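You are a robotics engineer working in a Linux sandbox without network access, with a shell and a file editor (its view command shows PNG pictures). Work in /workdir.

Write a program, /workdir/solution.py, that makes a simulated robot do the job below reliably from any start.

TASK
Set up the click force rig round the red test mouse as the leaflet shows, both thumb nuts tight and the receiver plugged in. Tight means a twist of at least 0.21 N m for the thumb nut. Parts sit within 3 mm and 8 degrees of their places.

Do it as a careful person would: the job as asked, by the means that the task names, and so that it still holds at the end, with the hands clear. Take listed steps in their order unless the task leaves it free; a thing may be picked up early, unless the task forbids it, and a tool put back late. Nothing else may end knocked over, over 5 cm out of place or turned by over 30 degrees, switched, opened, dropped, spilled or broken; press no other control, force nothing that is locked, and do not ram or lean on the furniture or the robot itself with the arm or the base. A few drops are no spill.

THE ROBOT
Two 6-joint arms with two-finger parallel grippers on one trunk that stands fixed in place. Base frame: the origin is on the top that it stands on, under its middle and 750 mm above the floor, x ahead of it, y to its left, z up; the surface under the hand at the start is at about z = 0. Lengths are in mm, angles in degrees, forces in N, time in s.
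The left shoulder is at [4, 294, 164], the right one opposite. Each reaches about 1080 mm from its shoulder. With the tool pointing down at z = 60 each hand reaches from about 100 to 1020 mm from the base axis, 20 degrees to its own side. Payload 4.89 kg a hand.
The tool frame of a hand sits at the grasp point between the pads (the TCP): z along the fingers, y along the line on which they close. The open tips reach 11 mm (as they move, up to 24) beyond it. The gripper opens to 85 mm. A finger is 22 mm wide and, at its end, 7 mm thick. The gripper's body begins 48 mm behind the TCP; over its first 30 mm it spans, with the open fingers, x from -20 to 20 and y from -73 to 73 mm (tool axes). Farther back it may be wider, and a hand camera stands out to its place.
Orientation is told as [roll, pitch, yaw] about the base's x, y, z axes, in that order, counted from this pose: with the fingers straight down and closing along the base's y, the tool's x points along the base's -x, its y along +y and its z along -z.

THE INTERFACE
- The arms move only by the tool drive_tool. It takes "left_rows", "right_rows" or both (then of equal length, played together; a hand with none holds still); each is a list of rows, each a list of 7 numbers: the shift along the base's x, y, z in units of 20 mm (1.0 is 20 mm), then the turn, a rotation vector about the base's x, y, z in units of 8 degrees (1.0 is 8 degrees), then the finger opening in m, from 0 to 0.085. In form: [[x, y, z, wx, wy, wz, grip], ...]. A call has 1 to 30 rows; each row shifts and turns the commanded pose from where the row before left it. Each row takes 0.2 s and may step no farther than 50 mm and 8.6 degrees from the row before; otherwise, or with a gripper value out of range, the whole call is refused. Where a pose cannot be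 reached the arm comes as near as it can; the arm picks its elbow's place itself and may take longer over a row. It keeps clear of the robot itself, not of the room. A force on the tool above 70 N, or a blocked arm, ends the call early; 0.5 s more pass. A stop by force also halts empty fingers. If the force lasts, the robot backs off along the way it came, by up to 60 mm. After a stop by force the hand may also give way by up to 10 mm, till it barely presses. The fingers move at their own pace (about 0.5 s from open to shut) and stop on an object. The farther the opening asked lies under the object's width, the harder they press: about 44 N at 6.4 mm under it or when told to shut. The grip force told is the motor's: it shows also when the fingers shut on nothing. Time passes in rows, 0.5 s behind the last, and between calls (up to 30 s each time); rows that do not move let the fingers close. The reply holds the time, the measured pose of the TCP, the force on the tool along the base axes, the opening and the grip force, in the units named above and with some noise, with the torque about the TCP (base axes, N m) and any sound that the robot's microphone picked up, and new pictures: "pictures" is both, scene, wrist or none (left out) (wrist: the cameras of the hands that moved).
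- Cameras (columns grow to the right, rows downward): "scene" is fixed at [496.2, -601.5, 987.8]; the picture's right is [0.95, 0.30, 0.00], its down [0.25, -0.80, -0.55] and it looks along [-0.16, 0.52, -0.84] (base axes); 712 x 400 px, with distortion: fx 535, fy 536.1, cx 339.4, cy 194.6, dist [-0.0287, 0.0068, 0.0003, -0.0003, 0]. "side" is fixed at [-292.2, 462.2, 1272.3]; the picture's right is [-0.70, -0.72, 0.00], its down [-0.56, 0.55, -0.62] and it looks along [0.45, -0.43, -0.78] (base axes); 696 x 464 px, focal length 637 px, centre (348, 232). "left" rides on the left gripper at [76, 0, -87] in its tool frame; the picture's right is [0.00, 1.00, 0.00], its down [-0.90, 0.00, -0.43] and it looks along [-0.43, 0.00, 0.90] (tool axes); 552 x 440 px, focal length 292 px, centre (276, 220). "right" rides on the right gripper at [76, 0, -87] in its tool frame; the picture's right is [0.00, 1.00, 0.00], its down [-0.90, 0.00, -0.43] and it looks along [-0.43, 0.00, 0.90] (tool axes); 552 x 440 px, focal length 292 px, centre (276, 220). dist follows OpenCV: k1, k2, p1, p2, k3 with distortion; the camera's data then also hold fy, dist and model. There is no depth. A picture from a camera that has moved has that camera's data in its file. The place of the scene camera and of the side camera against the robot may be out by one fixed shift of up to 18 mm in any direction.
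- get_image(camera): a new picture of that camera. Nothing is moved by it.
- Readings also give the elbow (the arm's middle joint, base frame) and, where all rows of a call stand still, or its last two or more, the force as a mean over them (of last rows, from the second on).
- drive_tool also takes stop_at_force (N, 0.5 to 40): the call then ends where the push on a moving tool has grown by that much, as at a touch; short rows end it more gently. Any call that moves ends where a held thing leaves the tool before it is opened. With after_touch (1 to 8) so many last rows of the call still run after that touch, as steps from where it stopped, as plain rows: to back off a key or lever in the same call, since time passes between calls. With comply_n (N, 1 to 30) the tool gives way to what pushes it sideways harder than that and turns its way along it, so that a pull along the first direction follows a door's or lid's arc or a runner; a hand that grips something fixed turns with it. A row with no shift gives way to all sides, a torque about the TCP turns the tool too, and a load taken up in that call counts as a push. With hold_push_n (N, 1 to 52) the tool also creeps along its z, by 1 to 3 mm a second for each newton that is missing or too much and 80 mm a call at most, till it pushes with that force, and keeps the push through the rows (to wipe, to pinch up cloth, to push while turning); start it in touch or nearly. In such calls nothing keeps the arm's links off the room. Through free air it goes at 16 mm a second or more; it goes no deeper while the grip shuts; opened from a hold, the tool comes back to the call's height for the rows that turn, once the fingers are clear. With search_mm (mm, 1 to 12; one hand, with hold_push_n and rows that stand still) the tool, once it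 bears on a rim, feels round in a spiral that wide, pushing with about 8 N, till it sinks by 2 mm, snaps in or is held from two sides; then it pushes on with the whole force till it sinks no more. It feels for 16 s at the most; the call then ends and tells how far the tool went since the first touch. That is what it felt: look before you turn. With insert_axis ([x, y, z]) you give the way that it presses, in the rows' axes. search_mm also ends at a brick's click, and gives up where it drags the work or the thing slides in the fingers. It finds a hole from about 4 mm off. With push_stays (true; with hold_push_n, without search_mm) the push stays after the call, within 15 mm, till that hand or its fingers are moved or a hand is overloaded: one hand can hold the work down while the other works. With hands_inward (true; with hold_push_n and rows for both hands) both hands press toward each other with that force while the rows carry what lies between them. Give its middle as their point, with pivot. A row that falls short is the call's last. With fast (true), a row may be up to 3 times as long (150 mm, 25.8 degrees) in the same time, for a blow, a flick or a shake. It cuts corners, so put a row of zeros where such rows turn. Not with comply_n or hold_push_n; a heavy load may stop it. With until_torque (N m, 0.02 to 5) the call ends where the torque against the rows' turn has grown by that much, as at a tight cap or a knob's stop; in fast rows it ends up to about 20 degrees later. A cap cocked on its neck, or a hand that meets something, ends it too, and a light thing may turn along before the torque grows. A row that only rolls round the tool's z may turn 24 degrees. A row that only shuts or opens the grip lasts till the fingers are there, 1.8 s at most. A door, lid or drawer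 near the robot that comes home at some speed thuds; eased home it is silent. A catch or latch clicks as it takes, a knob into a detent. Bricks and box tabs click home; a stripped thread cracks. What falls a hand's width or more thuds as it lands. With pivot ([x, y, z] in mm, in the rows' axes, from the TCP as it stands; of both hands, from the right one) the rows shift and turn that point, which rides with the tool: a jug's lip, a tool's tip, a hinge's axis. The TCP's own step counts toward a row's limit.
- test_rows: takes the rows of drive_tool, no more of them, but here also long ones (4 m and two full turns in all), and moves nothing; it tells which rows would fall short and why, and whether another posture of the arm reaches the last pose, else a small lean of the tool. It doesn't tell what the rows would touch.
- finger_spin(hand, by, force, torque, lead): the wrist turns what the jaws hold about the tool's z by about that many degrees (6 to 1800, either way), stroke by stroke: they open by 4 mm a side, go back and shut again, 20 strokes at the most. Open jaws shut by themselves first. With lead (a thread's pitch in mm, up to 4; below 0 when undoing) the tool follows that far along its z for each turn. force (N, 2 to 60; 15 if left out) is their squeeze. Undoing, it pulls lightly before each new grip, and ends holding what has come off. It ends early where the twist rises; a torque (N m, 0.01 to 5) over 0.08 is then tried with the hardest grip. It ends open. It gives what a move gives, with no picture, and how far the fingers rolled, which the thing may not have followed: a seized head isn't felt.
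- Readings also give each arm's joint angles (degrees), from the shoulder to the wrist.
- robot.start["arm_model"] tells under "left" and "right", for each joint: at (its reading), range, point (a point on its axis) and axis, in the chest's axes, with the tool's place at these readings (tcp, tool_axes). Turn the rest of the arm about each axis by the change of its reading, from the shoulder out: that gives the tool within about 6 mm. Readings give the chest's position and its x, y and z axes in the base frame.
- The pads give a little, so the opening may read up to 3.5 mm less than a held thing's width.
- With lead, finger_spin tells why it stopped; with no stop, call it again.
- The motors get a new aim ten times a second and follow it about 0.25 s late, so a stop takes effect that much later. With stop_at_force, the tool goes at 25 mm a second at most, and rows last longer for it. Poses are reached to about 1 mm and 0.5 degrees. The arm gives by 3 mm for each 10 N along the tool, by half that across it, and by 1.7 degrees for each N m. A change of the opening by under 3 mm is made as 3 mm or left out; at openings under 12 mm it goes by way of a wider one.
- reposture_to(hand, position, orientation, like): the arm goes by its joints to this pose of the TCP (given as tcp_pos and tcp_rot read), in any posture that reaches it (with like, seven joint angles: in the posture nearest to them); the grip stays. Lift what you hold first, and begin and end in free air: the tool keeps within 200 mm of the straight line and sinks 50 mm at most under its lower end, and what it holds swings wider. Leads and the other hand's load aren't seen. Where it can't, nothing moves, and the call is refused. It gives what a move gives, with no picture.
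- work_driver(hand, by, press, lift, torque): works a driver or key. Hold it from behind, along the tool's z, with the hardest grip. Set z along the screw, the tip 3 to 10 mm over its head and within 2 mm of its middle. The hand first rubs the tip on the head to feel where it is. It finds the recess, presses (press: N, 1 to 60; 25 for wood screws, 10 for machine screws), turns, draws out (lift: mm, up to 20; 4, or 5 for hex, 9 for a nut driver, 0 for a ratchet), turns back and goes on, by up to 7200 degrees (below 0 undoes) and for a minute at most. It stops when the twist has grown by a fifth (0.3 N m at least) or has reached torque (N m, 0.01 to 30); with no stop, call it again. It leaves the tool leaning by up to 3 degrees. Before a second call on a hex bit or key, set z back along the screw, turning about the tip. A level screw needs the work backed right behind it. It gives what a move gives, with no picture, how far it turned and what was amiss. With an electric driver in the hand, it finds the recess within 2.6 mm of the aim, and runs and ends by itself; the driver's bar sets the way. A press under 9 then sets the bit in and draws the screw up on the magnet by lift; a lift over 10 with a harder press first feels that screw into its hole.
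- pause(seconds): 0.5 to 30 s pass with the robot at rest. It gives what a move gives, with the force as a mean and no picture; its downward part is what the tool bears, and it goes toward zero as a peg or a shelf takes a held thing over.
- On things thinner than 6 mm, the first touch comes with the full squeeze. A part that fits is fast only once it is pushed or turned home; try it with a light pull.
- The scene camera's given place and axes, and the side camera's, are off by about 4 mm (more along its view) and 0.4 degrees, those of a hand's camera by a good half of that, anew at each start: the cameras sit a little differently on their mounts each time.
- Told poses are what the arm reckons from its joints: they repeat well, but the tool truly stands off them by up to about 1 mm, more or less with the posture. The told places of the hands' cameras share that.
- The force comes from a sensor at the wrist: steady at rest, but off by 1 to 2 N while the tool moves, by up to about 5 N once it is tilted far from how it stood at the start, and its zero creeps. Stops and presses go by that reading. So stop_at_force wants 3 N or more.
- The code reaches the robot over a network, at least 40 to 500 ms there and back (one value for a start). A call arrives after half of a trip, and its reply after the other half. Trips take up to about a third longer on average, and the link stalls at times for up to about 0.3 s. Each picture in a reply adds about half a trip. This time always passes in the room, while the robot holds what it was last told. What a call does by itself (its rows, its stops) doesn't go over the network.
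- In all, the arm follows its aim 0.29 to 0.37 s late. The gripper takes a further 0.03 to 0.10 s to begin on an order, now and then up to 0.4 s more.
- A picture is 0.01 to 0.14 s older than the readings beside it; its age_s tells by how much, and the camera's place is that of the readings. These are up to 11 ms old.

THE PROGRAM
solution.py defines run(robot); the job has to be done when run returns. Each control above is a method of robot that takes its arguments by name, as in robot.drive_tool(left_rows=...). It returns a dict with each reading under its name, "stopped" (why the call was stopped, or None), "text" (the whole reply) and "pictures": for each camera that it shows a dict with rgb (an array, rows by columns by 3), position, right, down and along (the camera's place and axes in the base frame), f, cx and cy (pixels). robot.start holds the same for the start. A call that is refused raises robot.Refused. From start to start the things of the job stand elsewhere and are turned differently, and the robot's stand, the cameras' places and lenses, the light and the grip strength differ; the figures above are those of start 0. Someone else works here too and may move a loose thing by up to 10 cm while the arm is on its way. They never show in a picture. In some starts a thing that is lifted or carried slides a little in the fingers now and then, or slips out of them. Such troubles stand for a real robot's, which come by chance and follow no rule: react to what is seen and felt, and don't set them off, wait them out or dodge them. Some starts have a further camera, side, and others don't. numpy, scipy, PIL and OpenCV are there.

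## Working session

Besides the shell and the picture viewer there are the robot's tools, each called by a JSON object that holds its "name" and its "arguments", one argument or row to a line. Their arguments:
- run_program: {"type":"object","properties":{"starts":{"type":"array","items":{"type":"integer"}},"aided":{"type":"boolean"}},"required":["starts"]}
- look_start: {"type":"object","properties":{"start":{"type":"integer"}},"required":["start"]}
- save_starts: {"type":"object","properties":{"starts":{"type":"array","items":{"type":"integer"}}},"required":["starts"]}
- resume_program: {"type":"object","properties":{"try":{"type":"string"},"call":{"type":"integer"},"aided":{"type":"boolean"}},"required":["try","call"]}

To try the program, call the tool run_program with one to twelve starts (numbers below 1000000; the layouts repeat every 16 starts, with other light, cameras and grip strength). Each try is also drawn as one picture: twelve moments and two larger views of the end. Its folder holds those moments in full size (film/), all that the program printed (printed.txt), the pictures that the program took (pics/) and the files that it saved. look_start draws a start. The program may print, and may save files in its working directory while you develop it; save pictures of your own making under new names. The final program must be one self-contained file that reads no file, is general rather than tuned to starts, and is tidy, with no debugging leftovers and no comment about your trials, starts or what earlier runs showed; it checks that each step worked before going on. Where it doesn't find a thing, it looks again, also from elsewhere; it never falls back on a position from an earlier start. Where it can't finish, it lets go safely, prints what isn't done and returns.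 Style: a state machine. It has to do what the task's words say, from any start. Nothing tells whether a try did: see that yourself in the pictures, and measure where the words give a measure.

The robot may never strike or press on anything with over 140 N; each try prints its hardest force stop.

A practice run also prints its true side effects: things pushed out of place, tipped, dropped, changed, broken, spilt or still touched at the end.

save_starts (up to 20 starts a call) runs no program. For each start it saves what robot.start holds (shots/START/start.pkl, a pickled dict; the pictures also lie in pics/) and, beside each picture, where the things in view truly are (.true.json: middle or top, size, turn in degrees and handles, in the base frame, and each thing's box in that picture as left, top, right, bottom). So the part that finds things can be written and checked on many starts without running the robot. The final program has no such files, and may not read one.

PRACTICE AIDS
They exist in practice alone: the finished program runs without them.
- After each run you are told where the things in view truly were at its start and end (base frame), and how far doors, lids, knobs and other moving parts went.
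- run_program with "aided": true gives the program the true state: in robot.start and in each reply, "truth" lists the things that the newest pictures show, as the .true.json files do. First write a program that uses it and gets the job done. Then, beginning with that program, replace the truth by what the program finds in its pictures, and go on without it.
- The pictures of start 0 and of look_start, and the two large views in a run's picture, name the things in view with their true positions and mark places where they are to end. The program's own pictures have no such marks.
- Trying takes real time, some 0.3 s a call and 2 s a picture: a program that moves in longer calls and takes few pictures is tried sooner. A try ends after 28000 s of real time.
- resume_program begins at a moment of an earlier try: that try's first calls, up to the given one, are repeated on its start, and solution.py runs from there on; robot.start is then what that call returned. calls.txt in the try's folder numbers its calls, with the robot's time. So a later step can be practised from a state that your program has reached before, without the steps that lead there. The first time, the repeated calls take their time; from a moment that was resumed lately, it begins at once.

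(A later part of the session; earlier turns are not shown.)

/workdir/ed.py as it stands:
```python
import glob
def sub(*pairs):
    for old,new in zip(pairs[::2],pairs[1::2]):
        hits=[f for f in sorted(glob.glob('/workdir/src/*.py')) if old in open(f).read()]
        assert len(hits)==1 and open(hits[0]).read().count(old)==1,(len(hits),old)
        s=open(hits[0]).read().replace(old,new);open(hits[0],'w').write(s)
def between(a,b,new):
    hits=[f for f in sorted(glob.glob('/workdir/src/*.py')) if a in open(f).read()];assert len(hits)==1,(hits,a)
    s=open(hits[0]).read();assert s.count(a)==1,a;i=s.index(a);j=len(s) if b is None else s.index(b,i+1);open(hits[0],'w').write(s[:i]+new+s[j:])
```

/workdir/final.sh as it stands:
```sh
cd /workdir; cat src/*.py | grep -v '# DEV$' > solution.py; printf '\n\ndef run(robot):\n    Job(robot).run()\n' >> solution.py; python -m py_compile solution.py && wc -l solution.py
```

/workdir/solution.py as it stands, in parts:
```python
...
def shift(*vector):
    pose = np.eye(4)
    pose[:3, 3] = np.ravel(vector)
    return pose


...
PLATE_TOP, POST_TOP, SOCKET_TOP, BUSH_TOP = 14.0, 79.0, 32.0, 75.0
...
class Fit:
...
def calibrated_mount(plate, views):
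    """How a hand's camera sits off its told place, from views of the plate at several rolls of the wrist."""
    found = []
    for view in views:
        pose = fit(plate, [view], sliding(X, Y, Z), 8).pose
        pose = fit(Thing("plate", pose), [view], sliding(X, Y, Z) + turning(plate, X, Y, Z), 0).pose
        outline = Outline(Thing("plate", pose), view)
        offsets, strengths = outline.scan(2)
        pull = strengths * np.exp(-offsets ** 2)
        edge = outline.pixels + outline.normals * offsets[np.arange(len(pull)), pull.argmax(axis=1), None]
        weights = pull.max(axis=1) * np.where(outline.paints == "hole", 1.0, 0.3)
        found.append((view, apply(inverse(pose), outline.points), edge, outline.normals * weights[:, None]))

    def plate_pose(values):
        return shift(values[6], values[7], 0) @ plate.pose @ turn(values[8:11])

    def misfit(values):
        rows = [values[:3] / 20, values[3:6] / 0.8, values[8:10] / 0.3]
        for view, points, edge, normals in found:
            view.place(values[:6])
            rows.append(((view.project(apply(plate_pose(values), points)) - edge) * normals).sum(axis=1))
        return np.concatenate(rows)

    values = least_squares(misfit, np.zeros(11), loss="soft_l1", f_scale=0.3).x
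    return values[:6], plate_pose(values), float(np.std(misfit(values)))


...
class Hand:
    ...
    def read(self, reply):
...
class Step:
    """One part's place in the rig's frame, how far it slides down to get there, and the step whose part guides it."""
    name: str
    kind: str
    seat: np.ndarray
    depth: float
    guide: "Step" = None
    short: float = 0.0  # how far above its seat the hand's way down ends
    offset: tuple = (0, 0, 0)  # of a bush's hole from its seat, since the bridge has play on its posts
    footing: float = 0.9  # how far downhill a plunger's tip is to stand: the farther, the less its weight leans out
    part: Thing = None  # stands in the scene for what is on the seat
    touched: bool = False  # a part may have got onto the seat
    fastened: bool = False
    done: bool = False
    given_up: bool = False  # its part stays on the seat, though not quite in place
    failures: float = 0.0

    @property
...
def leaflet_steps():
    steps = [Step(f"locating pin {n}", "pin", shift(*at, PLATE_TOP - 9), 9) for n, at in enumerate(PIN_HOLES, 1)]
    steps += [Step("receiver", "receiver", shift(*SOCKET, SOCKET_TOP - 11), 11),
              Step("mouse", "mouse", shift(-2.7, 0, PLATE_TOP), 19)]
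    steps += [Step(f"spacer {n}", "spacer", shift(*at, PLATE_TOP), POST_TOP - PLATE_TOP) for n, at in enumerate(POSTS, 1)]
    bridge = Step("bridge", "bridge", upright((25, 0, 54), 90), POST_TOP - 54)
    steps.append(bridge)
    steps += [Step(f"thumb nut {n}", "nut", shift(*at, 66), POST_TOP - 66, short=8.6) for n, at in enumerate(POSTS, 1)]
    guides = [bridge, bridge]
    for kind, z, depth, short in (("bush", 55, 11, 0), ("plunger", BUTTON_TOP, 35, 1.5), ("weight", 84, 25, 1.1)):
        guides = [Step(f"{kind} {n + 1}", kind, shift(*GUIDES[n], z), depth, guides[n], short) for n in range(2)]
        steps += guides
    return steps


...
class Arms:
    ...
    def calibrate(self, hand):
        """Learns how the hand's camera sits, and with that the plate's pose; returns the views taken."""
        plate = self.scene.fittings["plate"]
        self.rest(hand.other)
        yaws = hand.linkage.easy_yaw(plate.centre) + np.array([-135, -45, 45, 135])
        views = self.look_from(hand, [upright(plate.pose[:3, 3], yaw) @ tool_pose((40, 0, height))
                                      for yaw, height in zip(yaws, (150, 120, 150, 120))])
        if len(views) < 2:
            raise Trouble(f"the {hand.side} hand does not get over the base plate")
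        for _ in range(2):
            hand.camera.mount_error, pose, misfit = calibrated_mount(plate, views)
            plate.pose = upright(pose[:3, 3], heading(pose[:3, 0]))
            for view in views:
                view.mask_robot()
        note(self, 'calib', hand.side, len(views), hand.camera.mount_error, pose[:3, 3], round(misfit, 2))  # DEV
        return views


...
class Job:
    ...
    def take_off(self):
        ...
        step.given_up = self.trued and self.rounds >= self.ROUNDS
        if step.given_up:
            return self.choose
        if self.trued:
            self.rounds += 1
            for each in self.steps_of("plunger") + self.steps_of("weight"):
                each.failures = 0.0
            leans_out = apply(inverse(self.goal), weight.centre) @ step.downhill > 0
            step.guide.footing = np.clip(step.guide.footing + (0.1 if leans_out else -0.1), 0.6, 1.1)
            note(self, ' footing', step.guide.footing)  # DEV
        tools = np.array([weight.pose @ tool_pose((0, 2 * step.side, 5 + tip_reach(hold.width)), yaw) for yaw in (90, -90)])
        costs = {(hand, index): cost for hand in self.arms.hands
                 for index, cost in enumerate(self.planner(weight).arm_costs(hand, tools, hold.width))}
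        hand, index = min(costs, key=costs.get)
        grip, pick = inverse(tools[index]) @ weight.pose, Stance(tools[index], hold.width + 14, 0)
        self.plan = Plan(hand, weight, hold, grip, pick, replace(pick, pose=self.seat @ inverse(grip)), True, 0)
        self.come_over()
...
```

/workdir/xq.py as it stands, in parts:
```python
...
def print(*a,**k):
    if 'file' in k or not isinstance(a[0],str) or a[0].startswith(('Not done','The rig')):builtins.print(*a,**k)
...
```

{"name": "run_program", "arguments": {
  "starts": [1640,1641,1642,1643,1644,1645,1646,1647,1656,1657,1658,1659],
  "aided": true
}}

```text
start 1640: the program ran to its end; ended at 1449 s after 602 calls; force stops 0; side effects: none; picture: runs/043_start1640/film.png
truly, at the start (base frame, mm): locating pin middle [173.0, 186.0, 14.0], turned 22.0 degrees; locating pin middle [371.0, 408.0, 14.0], turned 55.0 degrees; locating pin middle [388.0, 262.0, 14.0], turned 6.0 degrees; locating pin middle [216.0, 384.0, 14.0], turned -83.0 degrees; red test mouse middle [506.0, 401.0, 16.0], turned 98.0 degrees; guide bridge middle [518.0, -213.0, 6.0], turned 143.0 degrees; spacer middle [438.0, 518.0, 20.0], turned 114.0 degrees; guide bush middle [202.0, 485.0, 10.0], turned -57.0 degrees; plunger middle [463.0, 249.0, 8.0], turned -66.0 degrees; ring weight middle [269.0, 69.0, 9.0], turned -71.0 degrees; spacer middle [232.0, 152.0, 20.0], turned -14.0 degrees; guide bush middle [225.0, 224.0, 10.0], turned -125.0 degrees; plunger middle [452.0, 124.0, 8.0], turned 2.0 degrees; ring weight middle [347.0, -69.0, 9.0], turned -16.0 degrees; red receiver middle [251.0, -93.0, 26.0], turned -91.0 degrees; thumb nut middle [128.0, -253.0, 8.0], turned -82.0 degrees
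truly, at the end (base frame, mm): locating pin middle [312.0, 92.0, 19.0], turned 22.0 degrees; locating pin middle [402.0, 146.0, 19.0], turned 41.0 degrees; locating pin middle [312.0, 148.0, 19.0], turned 5.0 degrees; locating pin middle [401.0, 94.0, 19.0], turned -82.0 degrees; red test mouse middle [358.0, 120.0, 30.0], turned -90.0 degrees; guide bridge middle [384.0, 120.0, 60.0], turned 90.0 degrees; spacer middle [385.0, 42.0, 34.0], turned 114.0 degrees; guide bush middle [385.0, 105.0, 65.0], turned 45.0 degrees; plunger middle [385.0, 104.0, 74.0], turned 159.0 degrees; ring weight middle [386.0, 104.0, 93.0], turned 6.0 degrees; spacer middle [385.0, 198.0, 34.0], turned -13.0 degrees; guide bush middle [385.0, 135.0, 65.0], turned -124.0 degrees; plunger middle [385.0, 135.0, 74.0], turned 97.0 degrees; ring weight middle [385.0, 135.0, 93.0], turned -125.0 degrees; red receiver middle [322.0, 42.0, 37.0], turned -90.0 degrees; thumb nut middle [385.0, 42.0, 73.0], turned -117.0 degrees
The rig is set up.
602 calls real 1836 cpu 125

start 1641: the program ran to its end; ended at 1517 s after 608 calls; force stops 0; side effects: none; picture: runs/043_start1641/film.png
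truly, at the start (base frame, mm): locating pin middle [86.0, 126.0, 14.0], turned 5.0 degrees; locating pin middle [401.0, 314.0, 14.0], turned -11.0 degrees; locating pin middle [177.0, 95.0, 14.0], turned -54.0 degrees; locating pin middle [343.0, 299.0, 14.0], turned -33.0 degrees; red test mouse middle [363.0, 221.0, 16.0], turned -179.0 degrees; guide bridge middle [268.0, -298.0, 6.0], turned 15.0 degrees; spacer middle [283.0, 156.0, 20.0], turned -167.0 degrees; guide bush middle [227.0, 425.0, 10.0], turned -10.0 degrees; plunger middle [195.0, 51.0, 8.0], turned -69.0 degrees; ring weight middle [418.0, -4.0, 9.0], turned 86.0 degrees; spacer middle [268.0, 426.0, 20.0], turned 100.0 degrees; guide bush middle [13.0, 207.0, 10.0], turned -106.0 degrees; plunger middle [175.0, -46.0, 8.0], turned 77.0 degrees; ring weight middle [416.0, -232.0, 9.0], turned -97.0 degrees; red receiver middle [343.0, -138.0, 26.0], turned -83.0 degrees; thumb nut middle [209.0, -124.0, 8.0], turned -113.0 degrees
truly, at the end (base frame, mm): locating pin middle [262.0, -8.0, 19.0], turned -125.0 degrees; locating pin middle [262.0, 48.0, 19.0], turned -54.0 degrees; red test mouse middle [309.0, 20.0, 30.0], turned -90.0 degrees; guide bridge middle [334.0, 20.0, 60.0], turned -90.0 degrees; spacer middle [335.0, 99.0, 34.0], turned -165.0 degrees; guide bush middle [335.0, 36.0, 65.0], turned -28.0 degrees; plunger middle [335.0, 36.0, 74.0], turned 85.0 degrees; ring weight middle [335.0, 36.0, 93.0], turned 7.0 degrees; spacer middle [335.0, -58.0, 34.0], turned 100.0 degrees; guide bush middle [335.0, 5.0, 65.0], turned -157.0 degrees; plunger middle [336.0, 4.0, 75.0], turned -74.0 degrees; ring weight middle [336.0, 4.0, 93.0], turned -23.0 degrees; red receiver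 middle [272.0, -58.0, 38.0], turned -90.0 degrees; thumb nut middle [335.0, 98.0, 73.0], turned -151.0 degrees; thumb nut middle [335.0, -58.0, 73.0], turned -72.0 degrees; white button shell middle [361.0, -585.0, 15.0], turned -85.0 degrees
The rig is set up.
608 calls real 1937 cpu 132

start 1642: the program ran to its end; ended at 1403 s after 591 calls; force stops 0; side effects: none; picture: runs/043_start1642/film.png
truly, at the start (base frame, mm): locating pin middle [278.0, 329.0, 14.0], turned 101.0 degrees; locating pin middle [404.0, 111.0, 14.0], turned -102.0 degrees; locating pin middle [335.0, 352.0, 14.0], turned 99.0 degrees; red test mouse middle [160.0, -101.0, 16.0], turned 54.0 degrees; guide bridge middle [442.0, -371.0, 6.0], turned -77.0 degrees; spacer middle [444.0, 271.0, 20.0], turned -163.0 degrees; guide bush middle [171.0, 306.0, 10.0], turned 96.0 degrees; plunger middle [110.0, 138.0, 8.0], turned 3.0 degrees; ring weight middle [349.0, -323.0, 9.0], turned -161.0 degrees; spacer middle [206.0, 127.0, 20.0], turned 110.0 degrees; guide bush middle [229.0, -48.0, 10.0], turned -110.0 degrees; plunger middle [181.0, 20.0, 8.0], turned 25.0 degrees; ring weight middle [359.0, -433.0, 9.0], turned -112.0 degrees; red receiver middle [340.0, -250.0, 26.0], turned -68.0 degrees; thumb nut middle [595.0, -291.0, 8.0], turned -13.0 degrees; thumb nut middle [153.0, -220.0, 8.0], turned 57.0 degrees
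truly, at the end (base frame, mm): locating pin middle [401.0, -56.0, 19.0], turned 101.0 degrees; locating pin middle [312.0, -58.0, 19.0], turned -101.0 degrees; locating pin middle [402.0, -3.0, 19.0], turned 84.0 degrees; locating pin middle [312.0, -2.0, 19.0], turned -165.0 degrees; red test mouse middle [358.0, -29.0, 30.0], turned -90.0 degrees; guide bridge middle [384.0, -30.0, 60.0], turned 90.0 degrees; spacer middle [385.0, -108.0, 34.0], turned -162.0 degrees; guide bush middle [385.0, -15.0, 65.0], turned 107.0 degrees; plunger middle [386.0, -15.0, 74.0], turned 69.0 degrees; ring weight middle [385.0, -46.0, 93.0], turned -59.0 degrees; spacer middle [385.0, 48.0, 34.0], turned 111.0 degrees; guide bush middle [385.0, -45.0, 65.0], turned 111.0 degrees; plunger middle [385.0, -46.0, 74.0], turned 159.0 degrees; ring weight middle [386.0, -15.0, 93.0], turned -7.0 degrees; red receiver middle [322.0, -108.0, 38.0], turned -90.0 degrees; thumb nut middle [385.0, -108.0, 73.0], turned -35.0 degrees
The rig is set up.
591 calls real 1883 cpu 119

start 1643: the program ran to its end; ended at 1717 s after 809 calls; force stops 0; side effects: none; picture: runs/043_start1643/film.png
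truly, at the start (base frame, mm): locating pin middle [446.0, 403.0, 14.0], turned 94.0 degrees; locating pin middle [403.0, 300.0, 14.0], turned 141.0 degrees; locating pin middle [207.0, -196.0, 14.0], turned 140.0 degrees; locating pin middle [321.0, 198.0, 14.0], turned -47.0 degrees; red test mouse middle [129.0, 12.0, 16.0], turned -129.0 degrees; guide bridge middle [352.0, -187.0, 6.0], turned 174.0 degrees; spacer middle [321.0, 324.0, 20.0], turned 2.0 degrees; guide bush middle [217.0, 411.0, 10.0], turned 107.0 degrees; plunger middle [135.0, -125.0, 8.0], turned 73.0 degrees; ring weight middle [97.0, -69.0, 9.0], turned 174.0 degrees; spacer middle [264.0, 94.0, 20.0], turned -42.0 degrees; guide bush middle [101.0, 171.0, 10.0], turned 118.0 degrees; plunger middle [204.0, -95.0, 8.0], turned 143.0 degrees; ring weight middle [389.0, -319.0, 9.0], turned 67.0 degrees; red receiver middle [289.0, -258.0, 26.0], turned -74.0 degrees; thumb nut middle [355.0, -475.0, 8.0], turned -37.0 degrees
truly, at the end (base frame, mm): locating pin middle [352.0, -57.0, 19.0], turned 49.0 degrees; locating pin middle [352.0, -3.0, 19.0], turned 126.0 degrees; locating pin middle [262.0, -58.0, 19.0], turned 140.0 degrees; locating pin middle [262.0, -2.0, 19.0], turned -47.0 degrees; red test mouse middle [308.0, -30.0, 30.0], turned -90.0 degrees; guide bridge middle [334.0, -30.0, 60.0], turned -90.0 degrees; spacer middle [335.0, 48.0, 34.0], turned -1.0 degrees; guide bush middle [335.0, -46.0, 65.0], turned 158.0 degrees; plunger middle [335.0, -15.0, 75.0], turned 112.0 degrees; ring weight middle [335.0, -14.0, 93.0], turned -49.0 degrees; spacer middle [335.0, -109.0, 34.0], turned -43.0 degrees; guide bush middle [335.0, -15.0, 65.0], turned -78.0 degrees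; plunger middle [335.0, -46.0, 74.0], turned -172.0 degrees; ring weight middle [335.0, -46.0, 93.0], turned 53.0 degrees; red receiver middle [272.0, -108.0, 38.0], turned -90.0 degrees; thumb nut middle [335.0, -108.0, 73.0], turned -68.0 degrees
The rig is set up.
809 calls real 2162 cpu 155

start 1644: the program ran to its end; ended at 1467 s after 703 calls; force stops 0; side effects: none; picture: runs/043_start1644/film.png
truly, at the start (base frame, mm): locating pin middle [576.0, 297.0, 14.0], turned 124.0 degrees; locating pin middle [211.0, 174.0, 14.0], turned -99.0 degrees; locating pin middle [215.0, 56.0, 14.0], turned -77.0 degrees; locating pin middle [140.0, 258.0, 14.0], turned -60.0 degrees; red test mouse middle [416.0, 211.0, 16.0], turned -67.0 degrees; guide bridge middle [257.0, -280.0, 6.0], turned 132.0 degrees; spacer middle [517.0, 350.0, 20.0], turned 100.0 degrees; guide bush middle [468.0, 333.0, 10.0], turned -128.0 degrees; plunger middle [449.0, 156.0, 8.0], turned -133.0 degrees; ring weight middle [467.0, 18.0, 9.0], turned -96.0 degrees; spacer middle [393.0, 367.0, 20.0], turned -113.0 degrees; guide bush middle [209.0, 214.0, 10.0], turned 73.0 degrees; plunger middle [188.0, 377.0, 8.0], turned 70.0 degrees; ring weight middle [447.0, -140.0, 9.0], turned 113.0 degrees; red receiver middle [378.0, -118.0, 26.0], turned -91.0 degrees; thumb nut middle [380.0, -348.0, 8.0], turned -137.0 degrees
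truly, at the end (base frame, mm): locating pin middle [402.0, -6.0, 19.0], turned -99.0 degrees; locating pin middle [313.0, -8.0, 19.0], turned -107.0 degrees; locating pin middle [312.0, 48.0, 19.0], turned -60.0 degrees; red test mouse middle [358.0, 20.0, 30.0], turned -91.0 degrees; guide bridge middle [384.0, 20.0, 60.0], turned 90.0 degrees; spacer middle [385.0, 99.0, 34.0], turned 102.0 degrees; guide bush middle [385.0, 36.0, 65.0], turned -113.0 degrees; plunger middle [385.0, 36.0, 74.0], turned -36.0 degrees; ring weight middle [384.0, 5.0, 93.0], turned -34.0 degrees; spacer middle [385.0, -58.0, 34.0], turned -112.0 degrees; guide bush middle [385.0, 5.0, 65.0], turned 133.0 degrees; plunger middle [384.0, 5.0, 75.0], turned 141.0 degrees; ring weight middle [385.0, 37.0, 92.0], turned 142.0 degrees; red receiver middle [322.0, -58.0, 38.0], turned -90.0 degrees; thumb nut middle [385.0, -58.0, 73.0], turned -165.0 degrees; thumb nut middle [385.0, 98.0, 73.0], turned 62.0 degrees
The rig is set up.
703 calls real 2045 cpu 150

start 1645: the program ran to its end; ended at 1692 s after 684 calls; force stops 0; side effects: none; picture: runs/043_start1645/film.png
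truly, at the start (base frame, mm): locating pin middle [198.0, 246.0, 14.0], turned 31.0 degrees; locating pin middle [449.0, 288.0, 14.0], turned 82.0 degrees; locating pin middle [234.0, 131.0, 14.0], turned 170.0 degrees; locating pin middle [125.0, 225.0, 14.0], turned -32.0 degrees; red test mouse middle [448.0, 220.0, 16.0], turned 82.0 degrees; guide bridge middle [398.0, -158.0, 6.0], turned -4.0 degrees; spacer middle [58.0, 253.0, 20.0], turned -35.0 degrees; guide bush middle [198.0, -30.0, 10.0], turned 61.0 degrees; plunger middle [542.0, 317.0, 8.0], turned 109.0 degrees; ring weight middle [499.0, -285.0, 9.0], turned -56.0 degrees; spacer middle [451.0, 83.0, 20.0], turned 149.0 degrees; guide bush middle [440.0, 457.0, 10.0], turned -18.0 degrees; plunger middle [407.0, 392.0, 8.0], turned 76.0 degrees; ring weight middle [482.0, -41.0, 9.0], turned 134.0 degrees; red receiver middle [210.0, -122.0, 26.0], turned -68.0 degrees; thumb nut middle [504.0, -363.0, 8.0], turned 128.0 degrees
truly, at the end (base frame, mm): locating pin middle [312.0, 48.0, 19.0], turned 31.0 degrees; locating pin middle [402.0, 47.0, 19.0], turned 67.0 degrees; locating pin middle [312.0, -8.0, 19.0], turned 122.0 degrees; locating pin middle [402.0, -7.0, 19.0], turned 74.0 degrees; red test mouse middle [356.0, 19.0, 30.0], turned -93.0 degrees; guide bridge middle [384.0, 20.0, 60.0], turned 90.0 degrees; spacer middle [386.0, 98.0, 34.0], turned -35.0 degrees; guide bush middle [385.0, 35.0, 65.0], turned 67.0 degrees; plunger middle [386.0, 5.0, 74.0], turned 160.0 degrees; ring weight middle [386.0, 5.0, 93.0], turned 31.0 degrees; spacer middle [385.0, -58.0, 34.0], turned 150.0 degrees; guide bush middle [385.0, 5.0, 65.0], turned 156.0 degrees; plunger middle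 [385.0, 36.0, 73.0], turned 27.0 degrees; ring weight middle [385.0, 36.0, 92.0], turned 38.0 degrees; red receiver middle [322.0, -58.0, 38.0], turned -89.0 degrees; thumb nut middle [385.0, -58.0, 73.0], turned 104.0 degrees
The rig is set up.
684 calls real 2086 cpu 127

start 1646: the program ran to its end; ended at 1269 s after 530 calls; force stops 0; side effects: none; picture: runs/043_start1646/film.png
truly, at the start (base frame, mm): locating pin middle [326.0, 201.0, 14.0], turned -128.0 degrees; locating pin middle [384.0, 205.0, 14.0], turned 143.0 degrees; locating pin middle [148.0, 77.0, 14.0], turned -111.0 degrees; locating pin middle [440.0, 218.0, 14.0], turned -167.0 degrees; red test mouse middle [143.0, -27.0, 16.0], turned -88.0 degrees; guide bridge middle [346.0, -470.0, 6.0], turned -90.0 degrees; spacer middle [403.0, -114.0, 20.0], turned -171.0 degrees; guide bush middle [218.0, 299.0, 10.0], turned 63.0 degrees; plunger middle [490.0, 175.0, 8.0], turned -102.0 degrees; ring weight middle [377.0, -337.0, 9.0], turned 90.0 degrees; spacer middle [231.0, 234.0, 20.0], turned -148.0 degrees; guide bush middle [379.0, -9.0, 10.0], turned -34.0 degrees; plunger middle [109.0, -119.0, 8.0], turned 110.0 degrees; ring weight middle [407.0, -267.0, 9.0], turned 65.0 degrees; red receiver middle [254.0, -298.0, 26.0], turned -93.0 degrees; thumb nut middle [472.0, -450.0, 8.0], turned -174.0 degrees
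truly, at the end (base frame, mm): locating pin middle [352.0, -156.0, 19.0], turned -173.0 degrees; locating pin middle [352.0, -104.0, 19.0], turned 128.0 degrees; locating pin middle [263.0, -102.0, 19.0], turned -111.0 degrees; locating pin middle [263.0, -158.0, 19.0], turned -167.0 degrees; red test mouse middle [307.0, -130.0, 30.0], turned -90.0 degrees; guide bridge middle [334.0, -130.0, 60.0], turned -90.0 degrees; spacer middle [335.0, -51.0, 34.0], turned -170.0 degrees; guide bush middle [335.0, -145.0, 65.0], turned 22.0 degrees; plunger middle [335.0, -146.0, 75.0], turned -157.0 degrees; ring weight middle [336.0, -146.0, 93.0], turned -156.0 degrees; spacer middle [335.0, -208.0, 34.0], turned -143.0 degrees; guide bush middle [335.0, -114.0, 65.0], turned -29.0 degrees; plunger middle [335.0, -114.0, 74.0], turned 65.0 degrees; ring weight middle [335.0, -114.0, 93.0], turned 137.0 degrees; red receiver middle [271.0, -208.0, 38.0], turned -90.0 degrees; thumb nut middle [335.0, -208.0, 73.0], turned 161.0 degrees
The rig is set up.
530 calls real 1734 cpu 111

start 1647: the program ran to its end; ended at 1425 s after 580 calls; force stops 0; side effects: none; picture: runs/043_start1647/film.png
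truly, at the start (base frame, mm): locating pin middle [536.0, 252.0, 14.0], turned 40.0 degrees; locating pin middle [233.0, -107.0, 14.0], turned -18.0 degrees; locating pin middle [166.0, -71.0, 14.0], turned -23.0 degrees; locating pin middle [556.0, 211.0, 14.0], turned -59.0 degrees; red test mouse middle [416.0, 134.0, 16.0], turned -15.0 degrees; guide bridge middle [568.0, -396.0, 6.0], turned -27.0 degrees; spacer middle [389.0, 291.0, 20.0], turned 48.0 degrees; guide bush middle [98.0, 64.0, 10.0], turned -5.0 degrees; plunger middle [170.0, -223.0, 8.0], turned -6.0 degrees; ring weight middle [232.0, -169.0, 9.0], turned 167.0 degrees; spacer middle [306.0, 332.0, 20.0], turned -88.0 degrees; guide bush middle [212.0, -6.0, 10.0], turned -91.0 degrees; plunger middle [173.0, 157.0, 8.0], turned 84.0 degrees; ring weight middle [450.0, -194.0, 9.0], turned 17.0 degrees; red receiver middle [236.0, -265.0, 26.0], turned -81.0 degrees; thumb nut middle [356.0, -246.0, 8.0], turned -142.0 degrees
truly, at the end (base frame, mm): locating pin middle [401.0, -53.0, 19.0], turned 27.0 degrees; locating pin middle [312.0, -52.0, 19.0], turned -19.0 degrees; locating pin middle [402.0, -106.0, 19.0], turned -22.0 degrees; locating pin middle [313.0, -108.0, 19.0], turned -134.0 degrees; red test mouse middle [357.0, -80.0, 30.0], turned -90.0 degrees; guide bridge middle [384.0, -80.0, 60.0], turned 90.0 degrees; spacer middle [385.0, -157.0, 34.0], turned 47.0 degrees; guide bush middle [385.0, -95.0, 65.0], turned -19.0 degrees; plunger middle [386.0, -95.0, 75.0], turned 158.0 degrees; ring weight middle [385.0, -64.0, 93.0], turned 167.0 degrees; spacer middle [385.0, -2.0, 34.0], turned -96.0 degrees; guide bush middle [385.0, -65.0, 65.0], turned -91.0 degrees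; plunger middle [385.0, -64.0, 74.0], turned 95.0 degrees; ring weight middle [386.0, -95.0, 93.0], turned -42.0 degrees; red receiver middle [322.0, -158.0, 38.0], turned -90.0 degrees; thumb nut middle [385.0, -158.0, 73.0], turned -168.0 degrees
The rig is set up.
580 calls real 1922 cpu 121

start 1656: the program ran to its end; ended at 2288 s after 1259 calls; force stops 0; side effects: none; picture: runs/043_start1656/film.png
truly, at the start (base frame, mm): locating pin middle [173.0, 186.0, 14.0], turned 22.0 degrees; locating pin middle [371.0, 408.0, 14.0], turned 55.0 degrees; locating pin middle [388.0, 262.0, 14.0], turned 6.0 degrees; locating pin middle [216.0, 384.0, 14.0], turned -83.0 degrees; red test mouse middle [506.0, 401.0, 16.0], turned 98.0 degrees; guide bridge middle [518.0, -213.0, 6.0], turned 143.0 degrees; spacer middle [438.0, 518.0, 20.0], turned 114.0 degrees; guide bush middle [202.0, 485.0, 10.0], turned -57.0 degrees; plunger middle [463.0, 249.0, 8.0], turned -66.0 degrees; ring weight middle [269.0, 69.0, 9.0], turned -71.0 degrees; spacer middle [232.0, 152.0, 20.0], turned -14.0 degrees; guide bush middle [225.0, 224.0, 10.0], turned -125.0 degrees; plunger middle [452.0, 124.0, 8.0], turned 2.0 degrees; ring weight middle [347.0, -69.0, 9.0], turned -16.0 degrees; red receiver middle [251.0, -93.0, 26.0], turned -91.0 degrees; thumb nut middle [128.0, -253.0, 8.0], turned -82.0 degrees
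truly, at the end (base frame, mm): locating pin middle [312.0, 92.0, 19.0], turned 22.0 degrees; locating pin middle [402.0, 147.0, 19.0], turned 41.0 degrees; locating pin middle [402.0, 94.0, 19.0], turned -39.0 degrees; locating pin middle [312.0, 148.0, 19.0], turned -98.0 degrees; red test mouse middle [358.0, 120.0, 30.0], turned -90.0 degrees; guide bridge middle [384.0, 120.0, 60.0], turned 90.0 degrees; spacer middle [385.0, 198.0, 34.0], turned 114.0 degrees; plunger middle [386.0, 104.0, 75.0], turned 152.0 degrees; ring weight middle [386.0, 137.0, 93.0], turned -29.0 degrees; spacer middle [385.0, 42.0, 34.0], turned -14.0 degrees; guide bush middle [385.0, 105.0, 65.0], turned -112.0 degrees; plunger middle [386.0, 136.0, 74.0], turned 125.0 degrees; ring weight middle [386.0, 105.0, 93.0], turned -37.0 degrees; red receiver middle [322.0, 42.0, 38.0], turned -90.0 degrees; thumb nut middle [385.0, 42.0, 73.0], turned -119.0 degrees; thumb nut middle [385.0, 198.0, 73.0], turned 33.0 degrees
The rig is set up.
1259 calls real 2761 cpu 211

start 1657: the program ran to its end; ended at 1563 s after 736 calls; force stops 0; side effects: none; picture: runs/043_start1657/film.png
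truly, at the start (base frame, mm): locating pin middle [86.0, 126.0, 14.0], turned 5.0 degrees; locating pin middle [401.0, 314.0, 14.0], turned -11.0 degrees; locating pin middle [177.0, 95.0, 14.0], turned -54.0 degrees; locating pin middle [343.0, 299.0, 14.0], turned -33.0 degrees; red test mouse middle [363.0, 221.0, 16.0], turned -179.0 degrees; guide bridge middle [268.0, -298.0, 6.0], turned 15.0 degrees; spacer middle [283.0, 156.0, 20.0], turned -167.0 degrees; guide bush middle [227.0, 425.0, 10.0], turned -10.0 degrees; plunger middle [195.0, 51.0, 8.0], turned -69.0 degrees; ring weight middle [418.0, -4.0, 9.0], turned 86.0 degrees; spacer middle [268.0, 426.0, 20.0], turned 100.0 degrees; guide bush middle [13.0, 207.0, 10.0], turned -106.0 degrees; plunger middle [175.0, -46.0, 8.0], turned 77.0 degrees; ring weight middle [416.0, -232.0, 9.0], turned -97.0 degrees; red receiver middle [343.0, -138.0, 26.0], turned -83.0 degrees; thumb nut middle [209.0, -124.0, 8.0], turned -113.0 degrees
truly, at the end (base frame, mm): locating pin middle [263.0, -8.0, 19.0], turned 5.0 degrees; locating pin middle [351.0, -7.0, 19.0], turned -25.0 degrees; locating pin middle [262.0, 48.0, 19.0], turned -54.0 degrees; red test mouse middle [306.0, 21.0, 30.0], turned -90.0 degrees; guide bridge middle [335.0, 20.0, 60.0], turned -90.0 degrees; spacer middle [336.0, -58.0, 34.0], turned -167.0 degrees; guide bush middle [335.0, 35.0, 65.0], turned -22.0 degrees; plunger middle [336.0, 4.0, 74.0], turned 88.0 degrees; ring weight middle [336.0, 35.0, 93.0], turned 32.0 degrees; spacer middle [335.0, 98.0, 34.0], turned 99.0 degrees; guide bush middle [335.0, 5.0, 65.0], turned -157.0 degrees; plunger middle [336.0, 36.0, 74.0], turned 145.0 degrees; ring weight middle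 [336.0, 4.0, 93.0], turned -35.0 degrees; red receiver middle [272.0, -58.0, 37.0], turned -90.0 degrees; thumb nut middle [335.0, -58.0, 73.0], turned -137.0 degrees; thumb nut middle [335.0, 98.0, 73.0], turned -84.0 degrees
The rig is set up.
736 calls real 2071 cpu 148

start 1658: the program ran to its end; ended at 1340 s after 600 calls; force stops 0; side effects: none; picture: runs/043_start1658/film.png
truly, at the start (base frame, mm): locating pin middle [278.0, 329.0, 14.0], turned 101.0 degrees; locating pin middle [404.0, 111.0, 14.0], turned -102.0 degrees; locating pin middle [335.0, 352.0, 14.0], turned 99.0 degrees; locating pin middle [342.0, 106.0, 14.0], turned -165.0 degrees; red test mouse middle [160.0, -101.0, 16.0], turned 54.0 degrees; guide bridge middle [442.0, -371.0, 6.0], turned -77.0 degrees; spacer middle [444.0, 271.0, 20.0], turned -163.0 degrees; guide bush middle [171.0, 306.0, 10.0], turned 96.0 degrees; plunger middle [110.0, 138.0, 8.0], turned 3.0 degrees; ring weight middle [349.0, -323.0, 9.0], turned -161.0 degrees; spacer middle [206.0, 127.0, 20.0], turned 110.0 degrees; guide bush middle [229.0, -48.0, 10.0], turned -110.0 degrees; plunger middle [181.0, 20.0, 8.0], turned 25.0 degrees; ring weight middle [359.0, -433.0, 9.0], turned -112.0 degrees; red receiver middle [340.0, -250.0, 26.0], turned -68.0 degrees; thumb nut middle [595.0, -291.0, 8.0], turned -13.0 degrees
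truly, at the end (base frame, mm): locating pin middle [402.0, -3.0, 19.0], turned 101.0 degrees; locating pin middle [312.0, -2.0, 19.0], turned -102.0 degrees; locating pin middle [402.0, -56.0, 19.0], turned 99.0 degrees; locating pin middle [312.0, -58.0, 19.0], turned -166.0 degrees; red test mouse middle [358.0, -29.0, 30.0], turned -90.0 degrees; guide bridge middle [385.0, -30.0, 60.0], turned 90.0 degrees; spacer middle [385.0, 48.0, 34.0], turned -162.0 degrees; guide bush middle [385.0, -15.0, 65.0], turned 103.0 degrees; plunger middle [386.0, -15.0, 74.0], turned 69.0 degrees; ring weight middle [387.0, -16.0, 93.0], turned 96.0 degrees; spacer middle [385.0, -108.0, 34.0], turned 111.0 degrees; guide bush middle [386.0, -45.0, 65.0], turned 67.0 degrees; plunger middle [386.0, -46.0, 74.0], turned 158.0 degrees; ring weight middle [386.0, -46.0, 93.0], turned -21.0 degrees; red receiver middle [322.0, -108.0, 38.0], turned -90.0 degrees; thumb nut middle [385.0, -108.0, 73.0], turned -36.0 degrees
The rig is set up.
600 calls real 1828 cpu 138

start 1659: the program ran to its end; ended at 1632 s after 690 calls; force stops 0; side effects: none; picture: runs/043_start1659/film.png
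truly, at the start (base frame, mm): locating pin middle [446.0, 403.0, 14.0], turned 94.0 degrees; locating pin middle [403.0, 300.0, 14.0], turned 141.0 degrees; locating pin middle [207.0, -196.0, 14.0], turned 140.0 degrees; locating pin middle [321.0, 198.0, 14.0], turned -47.0 degrees; red test mouse middle [129.0, 12.0, 16.0], turned -129.0 degrees; guide bridge middle [352.0, -187.0, 6.0], turned 174.0 degrees; spacer middle [321.0, 324.0, 20.0], turned 2.0 degrees; plunger middle [135.0, -125.0, 8.0], turned 73.0 degrees; ring weight middle [97.0, -69.0, 9.0], turned 174.0 degrees; spacer middle [264.0, 94.0, 20.0], turned -42.0 degrees; guide bush middle [101.0, 171.0, 10.0], turned 118.0 degrees; plunger middle [204.0, -95.0, 8.0], turned 143.0 degrees; ring weight middle [389.0, -319.0, 9.0], turned 67.0 degrees; red receiver middle [289.0, -258.0, 26.0], turned -74.0 degrees; thumb nut middle [355.0, -475.0, 8.0], turned -37.0 degrees; thumb nut middle [152.0, -196.0, 8.0], turned -30.0 degrees
truly, at the end (base frame, mm): locating pin middle [263.0, -2.0, 19.0], turned 93.0 degrees; locating pin middle [351.0, -4.0, 19.0], turned 125.0 degrees; locating pin middle [263.0, -58.0, 19.0], turned 140.0 degrees; locating pin middle [352.0, -56.0, 19.0], turned -92.0 degrees; red test mouse middle [308.0, -30.0, 30.0], turned -90.0 degrees; guide bridge middle [334.0, -30.0, 60.0], turned -90.0 degrees; spacer middle [335.0, 48.0, 34.0], turned 1.0 degrees; plunger middle [336.0, -45.0, 74.0], turned 173.0 degrees; ring weight middle [336.0, -45.0, 93.0], turned -48.0 degrees; spacer middle [335.0, -108.0, 34.0], turned -45.0 degrees; guide bush middle [335.0, -15.0, 65.0], turned -80.0 degrees; plunger middle [336.0, -14.0, 74.0], turned -32.0 degrees; ring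 weight middle [336.0, -14.0, 93.0], turned 82.0 degrees; red receiver middle [272.0, -108.0, 38.0], turned -90.0 degrees; thumb nut middle [335.0, -108.0, 73.0], turned -59.0 degrees; thumb nut middle [335.0, 48.0, 73.0], turned -53.0 degrees
The rig is set up.
690 calls real 2090 cpu 189
```

```bash
cd /workdir; sh final.sh; cp solution.py clean_b43.py; grep -H "TROUBLE\|BAD" runs/043*/notes.txt | sed 's/runs.043_start//; s/.notes.txt//' | sed -E 's/ 47.0 . \[[^]]*\] \[[^]]*\]//' | cut -c1-110; grep -h "TROUBLE\|RES\|take_off" runs/043_start1656/notes.txt | cut -c1-110
```

```text
2383 solution.py
1641:126 TROUBLE the part does not come up: stopped in row 10 (left hand): the held thing left the tool 
1641:211 TROUBLE the part has slid in the fingers 
1641:293 TROUBLE the part has slid in the fingers 
1641:477 TROUBLE the left arm stopped on its way: stopped in row 4 (left hand): the held thing left the tool 
1643:398 TROUBLE the fingers did not close on the part 
1643:601  RES 2 0.9 [ 0.1 -2.7  1. ] BAD 335,-47,93/-49/3 335,-14,93/82/0
1644:523  RES 1 0.9 [-5.6 -0.5 -0.1] BAD 467,18,9/-96/0 380,34,92/129/6
1645:510  RES 1 0.9 [-1.6 -5.4 -0.1] BAD 499,-285,9/-56/0 384,29,92/29/7
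1647:48 TROUBLE the fingers met something on their way down 
1656:274 TROUBLE the fingers did not close on the part 
1656:645  RES 1 0.9 [-5.6 -1.1 -0.8] BAD 386,104,93/7/2 379,134,92/-8/6
1656:839  RES 2 0.9 [-3.8 -0.   0.1] BAD 381,105,93/-56/6 380,133,92/7/7
1656:1035  RES 2 0.8 [-4.4 -1.7 -0.2] BAD 386,136,93/-45/1 381,104,93/36/5
1657:256 TROUBLE the part does not come up: stopped in row 6 (left hand): the held thing left the tool 
1657:398 TROUBLE the right arm stopped on its way: stopped in row 21 (right hand): the held thing left the too
1657:516 TROUBLE the part does not come up: stopped in row 7 (left hand): the held thing left the tool 
1657:553  RES 1 0.9 [-0.6 -4.6 -0.6] BAD 334,30,92/37/6 416,-232,9/-97/0
1657:698 TROUBLE the right arm stopped on its way: stopped in row 5 (right hand): the held thing left the tool
1659:171 TROUBLE the part is no longer where it was seen 
274 TROUBLE the fingers did not close on the part 
587  RES 1 0.9 47.0 r [-0.65 -0.13] [-0.2  0.8  0.1] [-0.6  1.4  0.4] ok 269,69,9/-71/0 384,136,93/-9/1
620  RES 2 0.9 47.0 r [-0.58 -0.22] [ 0.6 -0.8  1.3] [ 0.9 -1.7  0.7] ok 386,104,93/7/2 379,134,92/-8/6
645  RES 1 0.9 47.0 r [-0.65 -0.13] [ 0.6 -0.8  1.3] [-5.6 -1.1 -0.8] BAD 386,104,93/7/2 379,134,92/-8/6
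645 take_off
675 take_off
807  RES 1 0.8 47.0 r [-0.65 -0.13] [ 0.4  0.8 -0. ] [-1.4  1.2 -0.5] ok 179,20,9/7/0 384,136,93/7/2
839  RES 2 0.9 47.0 r [-0.58 -0.22] [ 0.  -0.9  0.9] [-3.8 -0.   0.1] BAD 381,105,93/-56/6 380,133,92/7/7
839 take_off
868 take_off
1005  RES 1 0.8 47.0 r [-0.65 -0.13] [0.6 1.2 2.3] [1.  1.2 0.1] ok 386,136,93/-45/1 180,19,9/8/0
1035  RES 2 0.8 47.0 r [-0.58 -0.22] [-0.4 -1.  -0.3] [-4.4 -1.7 -0.2] BAD 386,136,93/-45/1 381,104,93/36/5
1035 take_off
1065 take_off
1221  RES 1 0.8 47.0 r [-0.65 -0.13] [0.4 0.9 1. ] [1.  2.  0.4] ok 386,137,93/-29/2 179,121,9/36/0
1253  RES 2 0.7 47.0 r [-0.58 -0.22] [ 0.5 -0.9  1.7] [ 1.  -1.1  0. ] ok 386,137,93/-29/2 386,105,93/-37/2
```

```bash
cd /workdir && cat > an44.py <<'E'
import pickle,glob,sys,re,numpy as np
out=[]
for d in sorted(sum([glob.glob('runs/%s*'%p) for p in sys.argv[1:]],[])):
    LOG=pickle.load(open(d+'/log.pkl','rb'));row=[]
    for l in open(d+'/notes.txt'):
        if ' on mouse' in l:
            n=int(l.split()[0]);o=np.array(re.findall(r'\[(.*?)\]',l)[0].split(),float)
            t=[x for k in range(n,n-30,-1) for x in LOG[k][2].get('truth',[]) if 'test mouse' in x['name']]
            if t:c=t[0]['centre'];row.append((o[0],(c[0]-7+25)%50-25,o[1],(c[1]-20+25)%50-25))
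    out.append(np.r_[row[0],row[-1]])
o=np.array(out);np.set_printoptions(precision=1,suppress=True,linewidth=200);print(o.T);print(o.mean(0))
E
python an44.py 042 043
```

```text
[[-0.3 -0.6 -0.1 -0.1 -0.  -0.5 -0.2  0.3 -0.6 -0.1 -0.6 -1.  -0.2  0.8  0.4  0.4 -0.3 -0.2 -0.8  0.2 -0.8 -0.6 -0.1 -0.3]
 [ 0.   0.   1.   1.   1.   0.   1.   1.   0.   1.   1.   0.   1.   2.   1.   2.   0.   1.   0.   1.   1.   0.   1.   1. ]
 [ 0.6 -0.2 -0.4  0.5 -0.   0.1  0.4 -0.2  0.   0.1 -0.3 -0.   0.1 -0.3  0.6 -0.1  0.1 -0.6 -0.2 -0.2  0.1  0.2  0.5  0.2]
 [ 1.   0.   0.   1.   0.   0.   1.   0.   0.   0.   0.   0.   0.   0.   1.   0.   0.   0.   0.   0.   0.   0.   1.   0. ]
 [-0.1 -0.6  0.3 -0.4  0.4  0.  -0.   0.7 -0.4  0.1  0.2 -0.5  0.4  1.   0.6  0.8  0.  -2.  -0.4 -0.2  0.5 -1.2  0.2 -0.1]
 [ 1.   0.   1.   0.   1.   1.   1.   1.   0.   1.   1.   0.   1.   2.   1.   1.   1.  -1.   0.   0.   1.  -1.   1.   1. ]
 [ 0.5 -0.3 -0.5  0.6 -0.3  0.3  0.5 -0.1  0.3  0.3 -0.5  0.1  0.5 -0.5  1.  -0.1 -0.4 -1.1 -0.2  0.  -0.1  0.3  0.9 -0. ]
 [ 1.   0.   0.   1.   0.   0.   0.   0.   0.   0.   0.   0.   0.   0.   1.   0.   0.  -1.   0.   0.   0.   1.   1.   0. ]]
[-0.2  0.8  0.   0.2 -0.   0.6  0.1  0.2]
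```

```bash
cd /workdir && python - <<'E'
from ed import *
sub('shift(-2.7, 0, PLATE_TOP)','shift(-3.3, 0, PLATE_TOP)',
'footing: float = 0.9  #','footing: float = 0.85  #',
'(0.1 if leans_out else -0.1), 0.6, 1.1)','(0.1 if leans_out else -0.1), 0.55, 1.1)',
'hand.camera.mount_error, pose, misfit = calibrated_mount','hand.camera.mount_error, pose = calibrated_mount',
', pose[:3, 3], round(misfit, 2))  # DEV',', pose[:3, 3])  # DEV',
'return values[:6], plate_pose(values), float(np.std(misfit(values)))','return values[:6], plate_pose(values)')
E
sh final.sh; python - <<'E'
import ast,re,collections
s=open('/workdir/solution.py').read();t=ast.parse(s)
words=collections.Counter(re.findall(r'[A-Za-z_]\w*',s))
for n in ast.walk(t):
    if isinstance(n,(ast.FunctionDef,ast.ClassDef)) and words[n.name]<2:print('unused def',n.name)
    if isinstance(n,ast.FunctionDef):
        st={x.id for x in ast.walk(n) if isinstance(x,ast.Name) and isinstance(x.ctx,ast.Store)}|{a.arg for a in n.args.args}
        ld={x.id for x in ast.walk(n) if isinstance(x,ast.Name) and isinstance(x.ctx,ast.Load)}
        u=st-ld-{'_','self'}
        if u:print('unused var',n.name,u)
loads={x.id for x in ast.walk(t) if isinstance(x,ast.Name) and isinstance(x.ctx,ast.Load)}|{x.attr for x in ast.walk(t) if isinstance(x,ast.Attribute) and isinstance(x.ctx,ast.Load)}
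for x in ast.walk(t):
    nm=x.id if isinstance(x,ast.Name) else x.attr if isinstance(x,ast.Attribute) else None
    if nm and isinstance(x.ctx,ast.Store) and nm not in loads and nm!='_':print('never read',nm,x.lineno)
    if isinstance(x,ast.alias) and (x.asname or x.name) not in loads:print('import',x.name)
print(max(map(len,s.split('\n'))),sum(len(l)>130 for l in s.split('\n')))
E
grep -n -i "note(\|DEV\|truth\|trial\b\|debug\|open(\|print(\|start[s ]\|earlier" solution.py | cut -c1-150; awk 'length>130 {print FILENAME":"NR": "$0}' solution.py | cut -c1-170
```

```text
2383 solution.py
137 10
675:        trial = Thing(thing.kind, pose)
684:        slopes = np.vstack([outline.slopes(freedoms, trial.centre) for outline in outlines])
692:        pose = shift(trial.centre + move[:3]) @ turn(move[3:]) @ shift(-trial.centre) @ pose
771:                    for pose in (upright(start * (1, 1, 0), yaw) @ shift(0, -210, 0),
816:    starts = [shift(centre) @ turn(vector) for vector in Rotation.random(300, random_state=0).as_rotvec(degrees=True)]
817:    for pose in sorted(starts, key=likeness, reverse=True)[:14 if PARTS[kind].symmetry else 6]:
821:                trial = pose @ shift(random.normal(0, shape.radius * spread / 200, 3)) @ turn(random.normal(0, spread, 3))
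822:                best, pose = max((best, pose), (likeness(trial), trial), key=lambda option: option[0])
1103:            poses = np.array([turn(tilt, k / count) @ start @ turn(Z, roll * k / count) for k in range(count + 1)])
1291:            like = start if random.random() > share else goal
1374:    def reopen(self):
1506:                trial = np.full(len(poses), np.inf)
1507:                trial[open_to_question] = np.where(room > 0.7, 12 / (1 + np.abs(room)) - 12 / 11, np.inf) + tight
1508:                openings[trial < costs], costs = opening, np.minimum(costs, trial)
1518:        for hold, (starts, _), ends, lean in itertools.product(
1521:            cants = [abs(poses[0, 2, :3] @ hold.closing) for poses in (starts, ends[0])]
1523:                attitude = attitude_in_hand(hold, starts[0, 2, :3], lean)
1527:                    options += [(cost + abs(off_middle) / 5, hold, attitude, off_middle, starts, ends)
1529:        for cost, hold, attitude, off_middle, starts, (ends, end_costs) in sorted(options, key=lambda option: option[0]):
1532:                floors = (starts[0, 2, :3], height), (ends[0, 2, :3], clearance)
1539:                picks = self.best_stances(starts @ inverse(grip), hold.width, (7, 4.5, 2.5), self.hands)
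1880:                print(f"{self.step.name}: {trouble}")
1886:        print("Not done: " + ", ".join(undone) if undone else "The rig is set up.")
1907:            step.reopen()
2104:                    step.guide.reopen()
2133:        """Starts the part into its hole or onto its post; a plunger is too easily pushed over to feel round on."""
2331:            step.reopen()
solution.py:335:                        Piece("red", np.vstack([block(None, 3.3, 7.3, 12, 33).points, block(None, 3.9, 7.9, 12.6, 32.4).points]))]),
solution.py:672:     in_front = {each: [other for other in others if other is not each and any(in_line(view.eye, each, other, reach) for view in views)]
solution.py:837:     points = apply(inverse(large.pose) @ small.pose, np.vstack([small.shape.skin] + [piece.centre for piece in small.shape.pieces]))
solution.py:1004:         for freedoms, reach in ((slides[2:], thing.shape.height / 8), (slides, 3), (turns, 4), (slides + turns, 0), (slides + turns, 0)):
solution.py:1008:         near = cKDTree(np.vstack([apply(other.pose, other.shape.skin) for other in others])).query(skin, distance_upper_bound=6)[0]
solution.py:1010:             thing.score = found.score * min(1.0, found.edges / 60) * np.mean([view.painted_share(thing, others) for view in views])
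solution.py:1186:         rows = [[0.0] * 6 + [gap / 1000] for gap in np.linspace(self.opening, opening, int(abs(self.opening - opening) / 3) + 1)[1:]]
solution.py:1595:         for yaw, lean, cant, off_middle, deep, along in random.uniform((0, -1, -1, -8, 1, -spare), (360, 1, 1, 8, 8, spare), (800, 6)):
solution.py:1957:                             key=lambda thing: thing.failures / 4 - thing.score - (self.scene.ground(thing.centre) == PLATE_TOP) / 3):
solution.py:2114:                 self.goal = raised(rig @ step.guide.as_weighted, (found.pose - ideal)[2, 3]) @ inverse(step.guide.seat) @ step.seat
```

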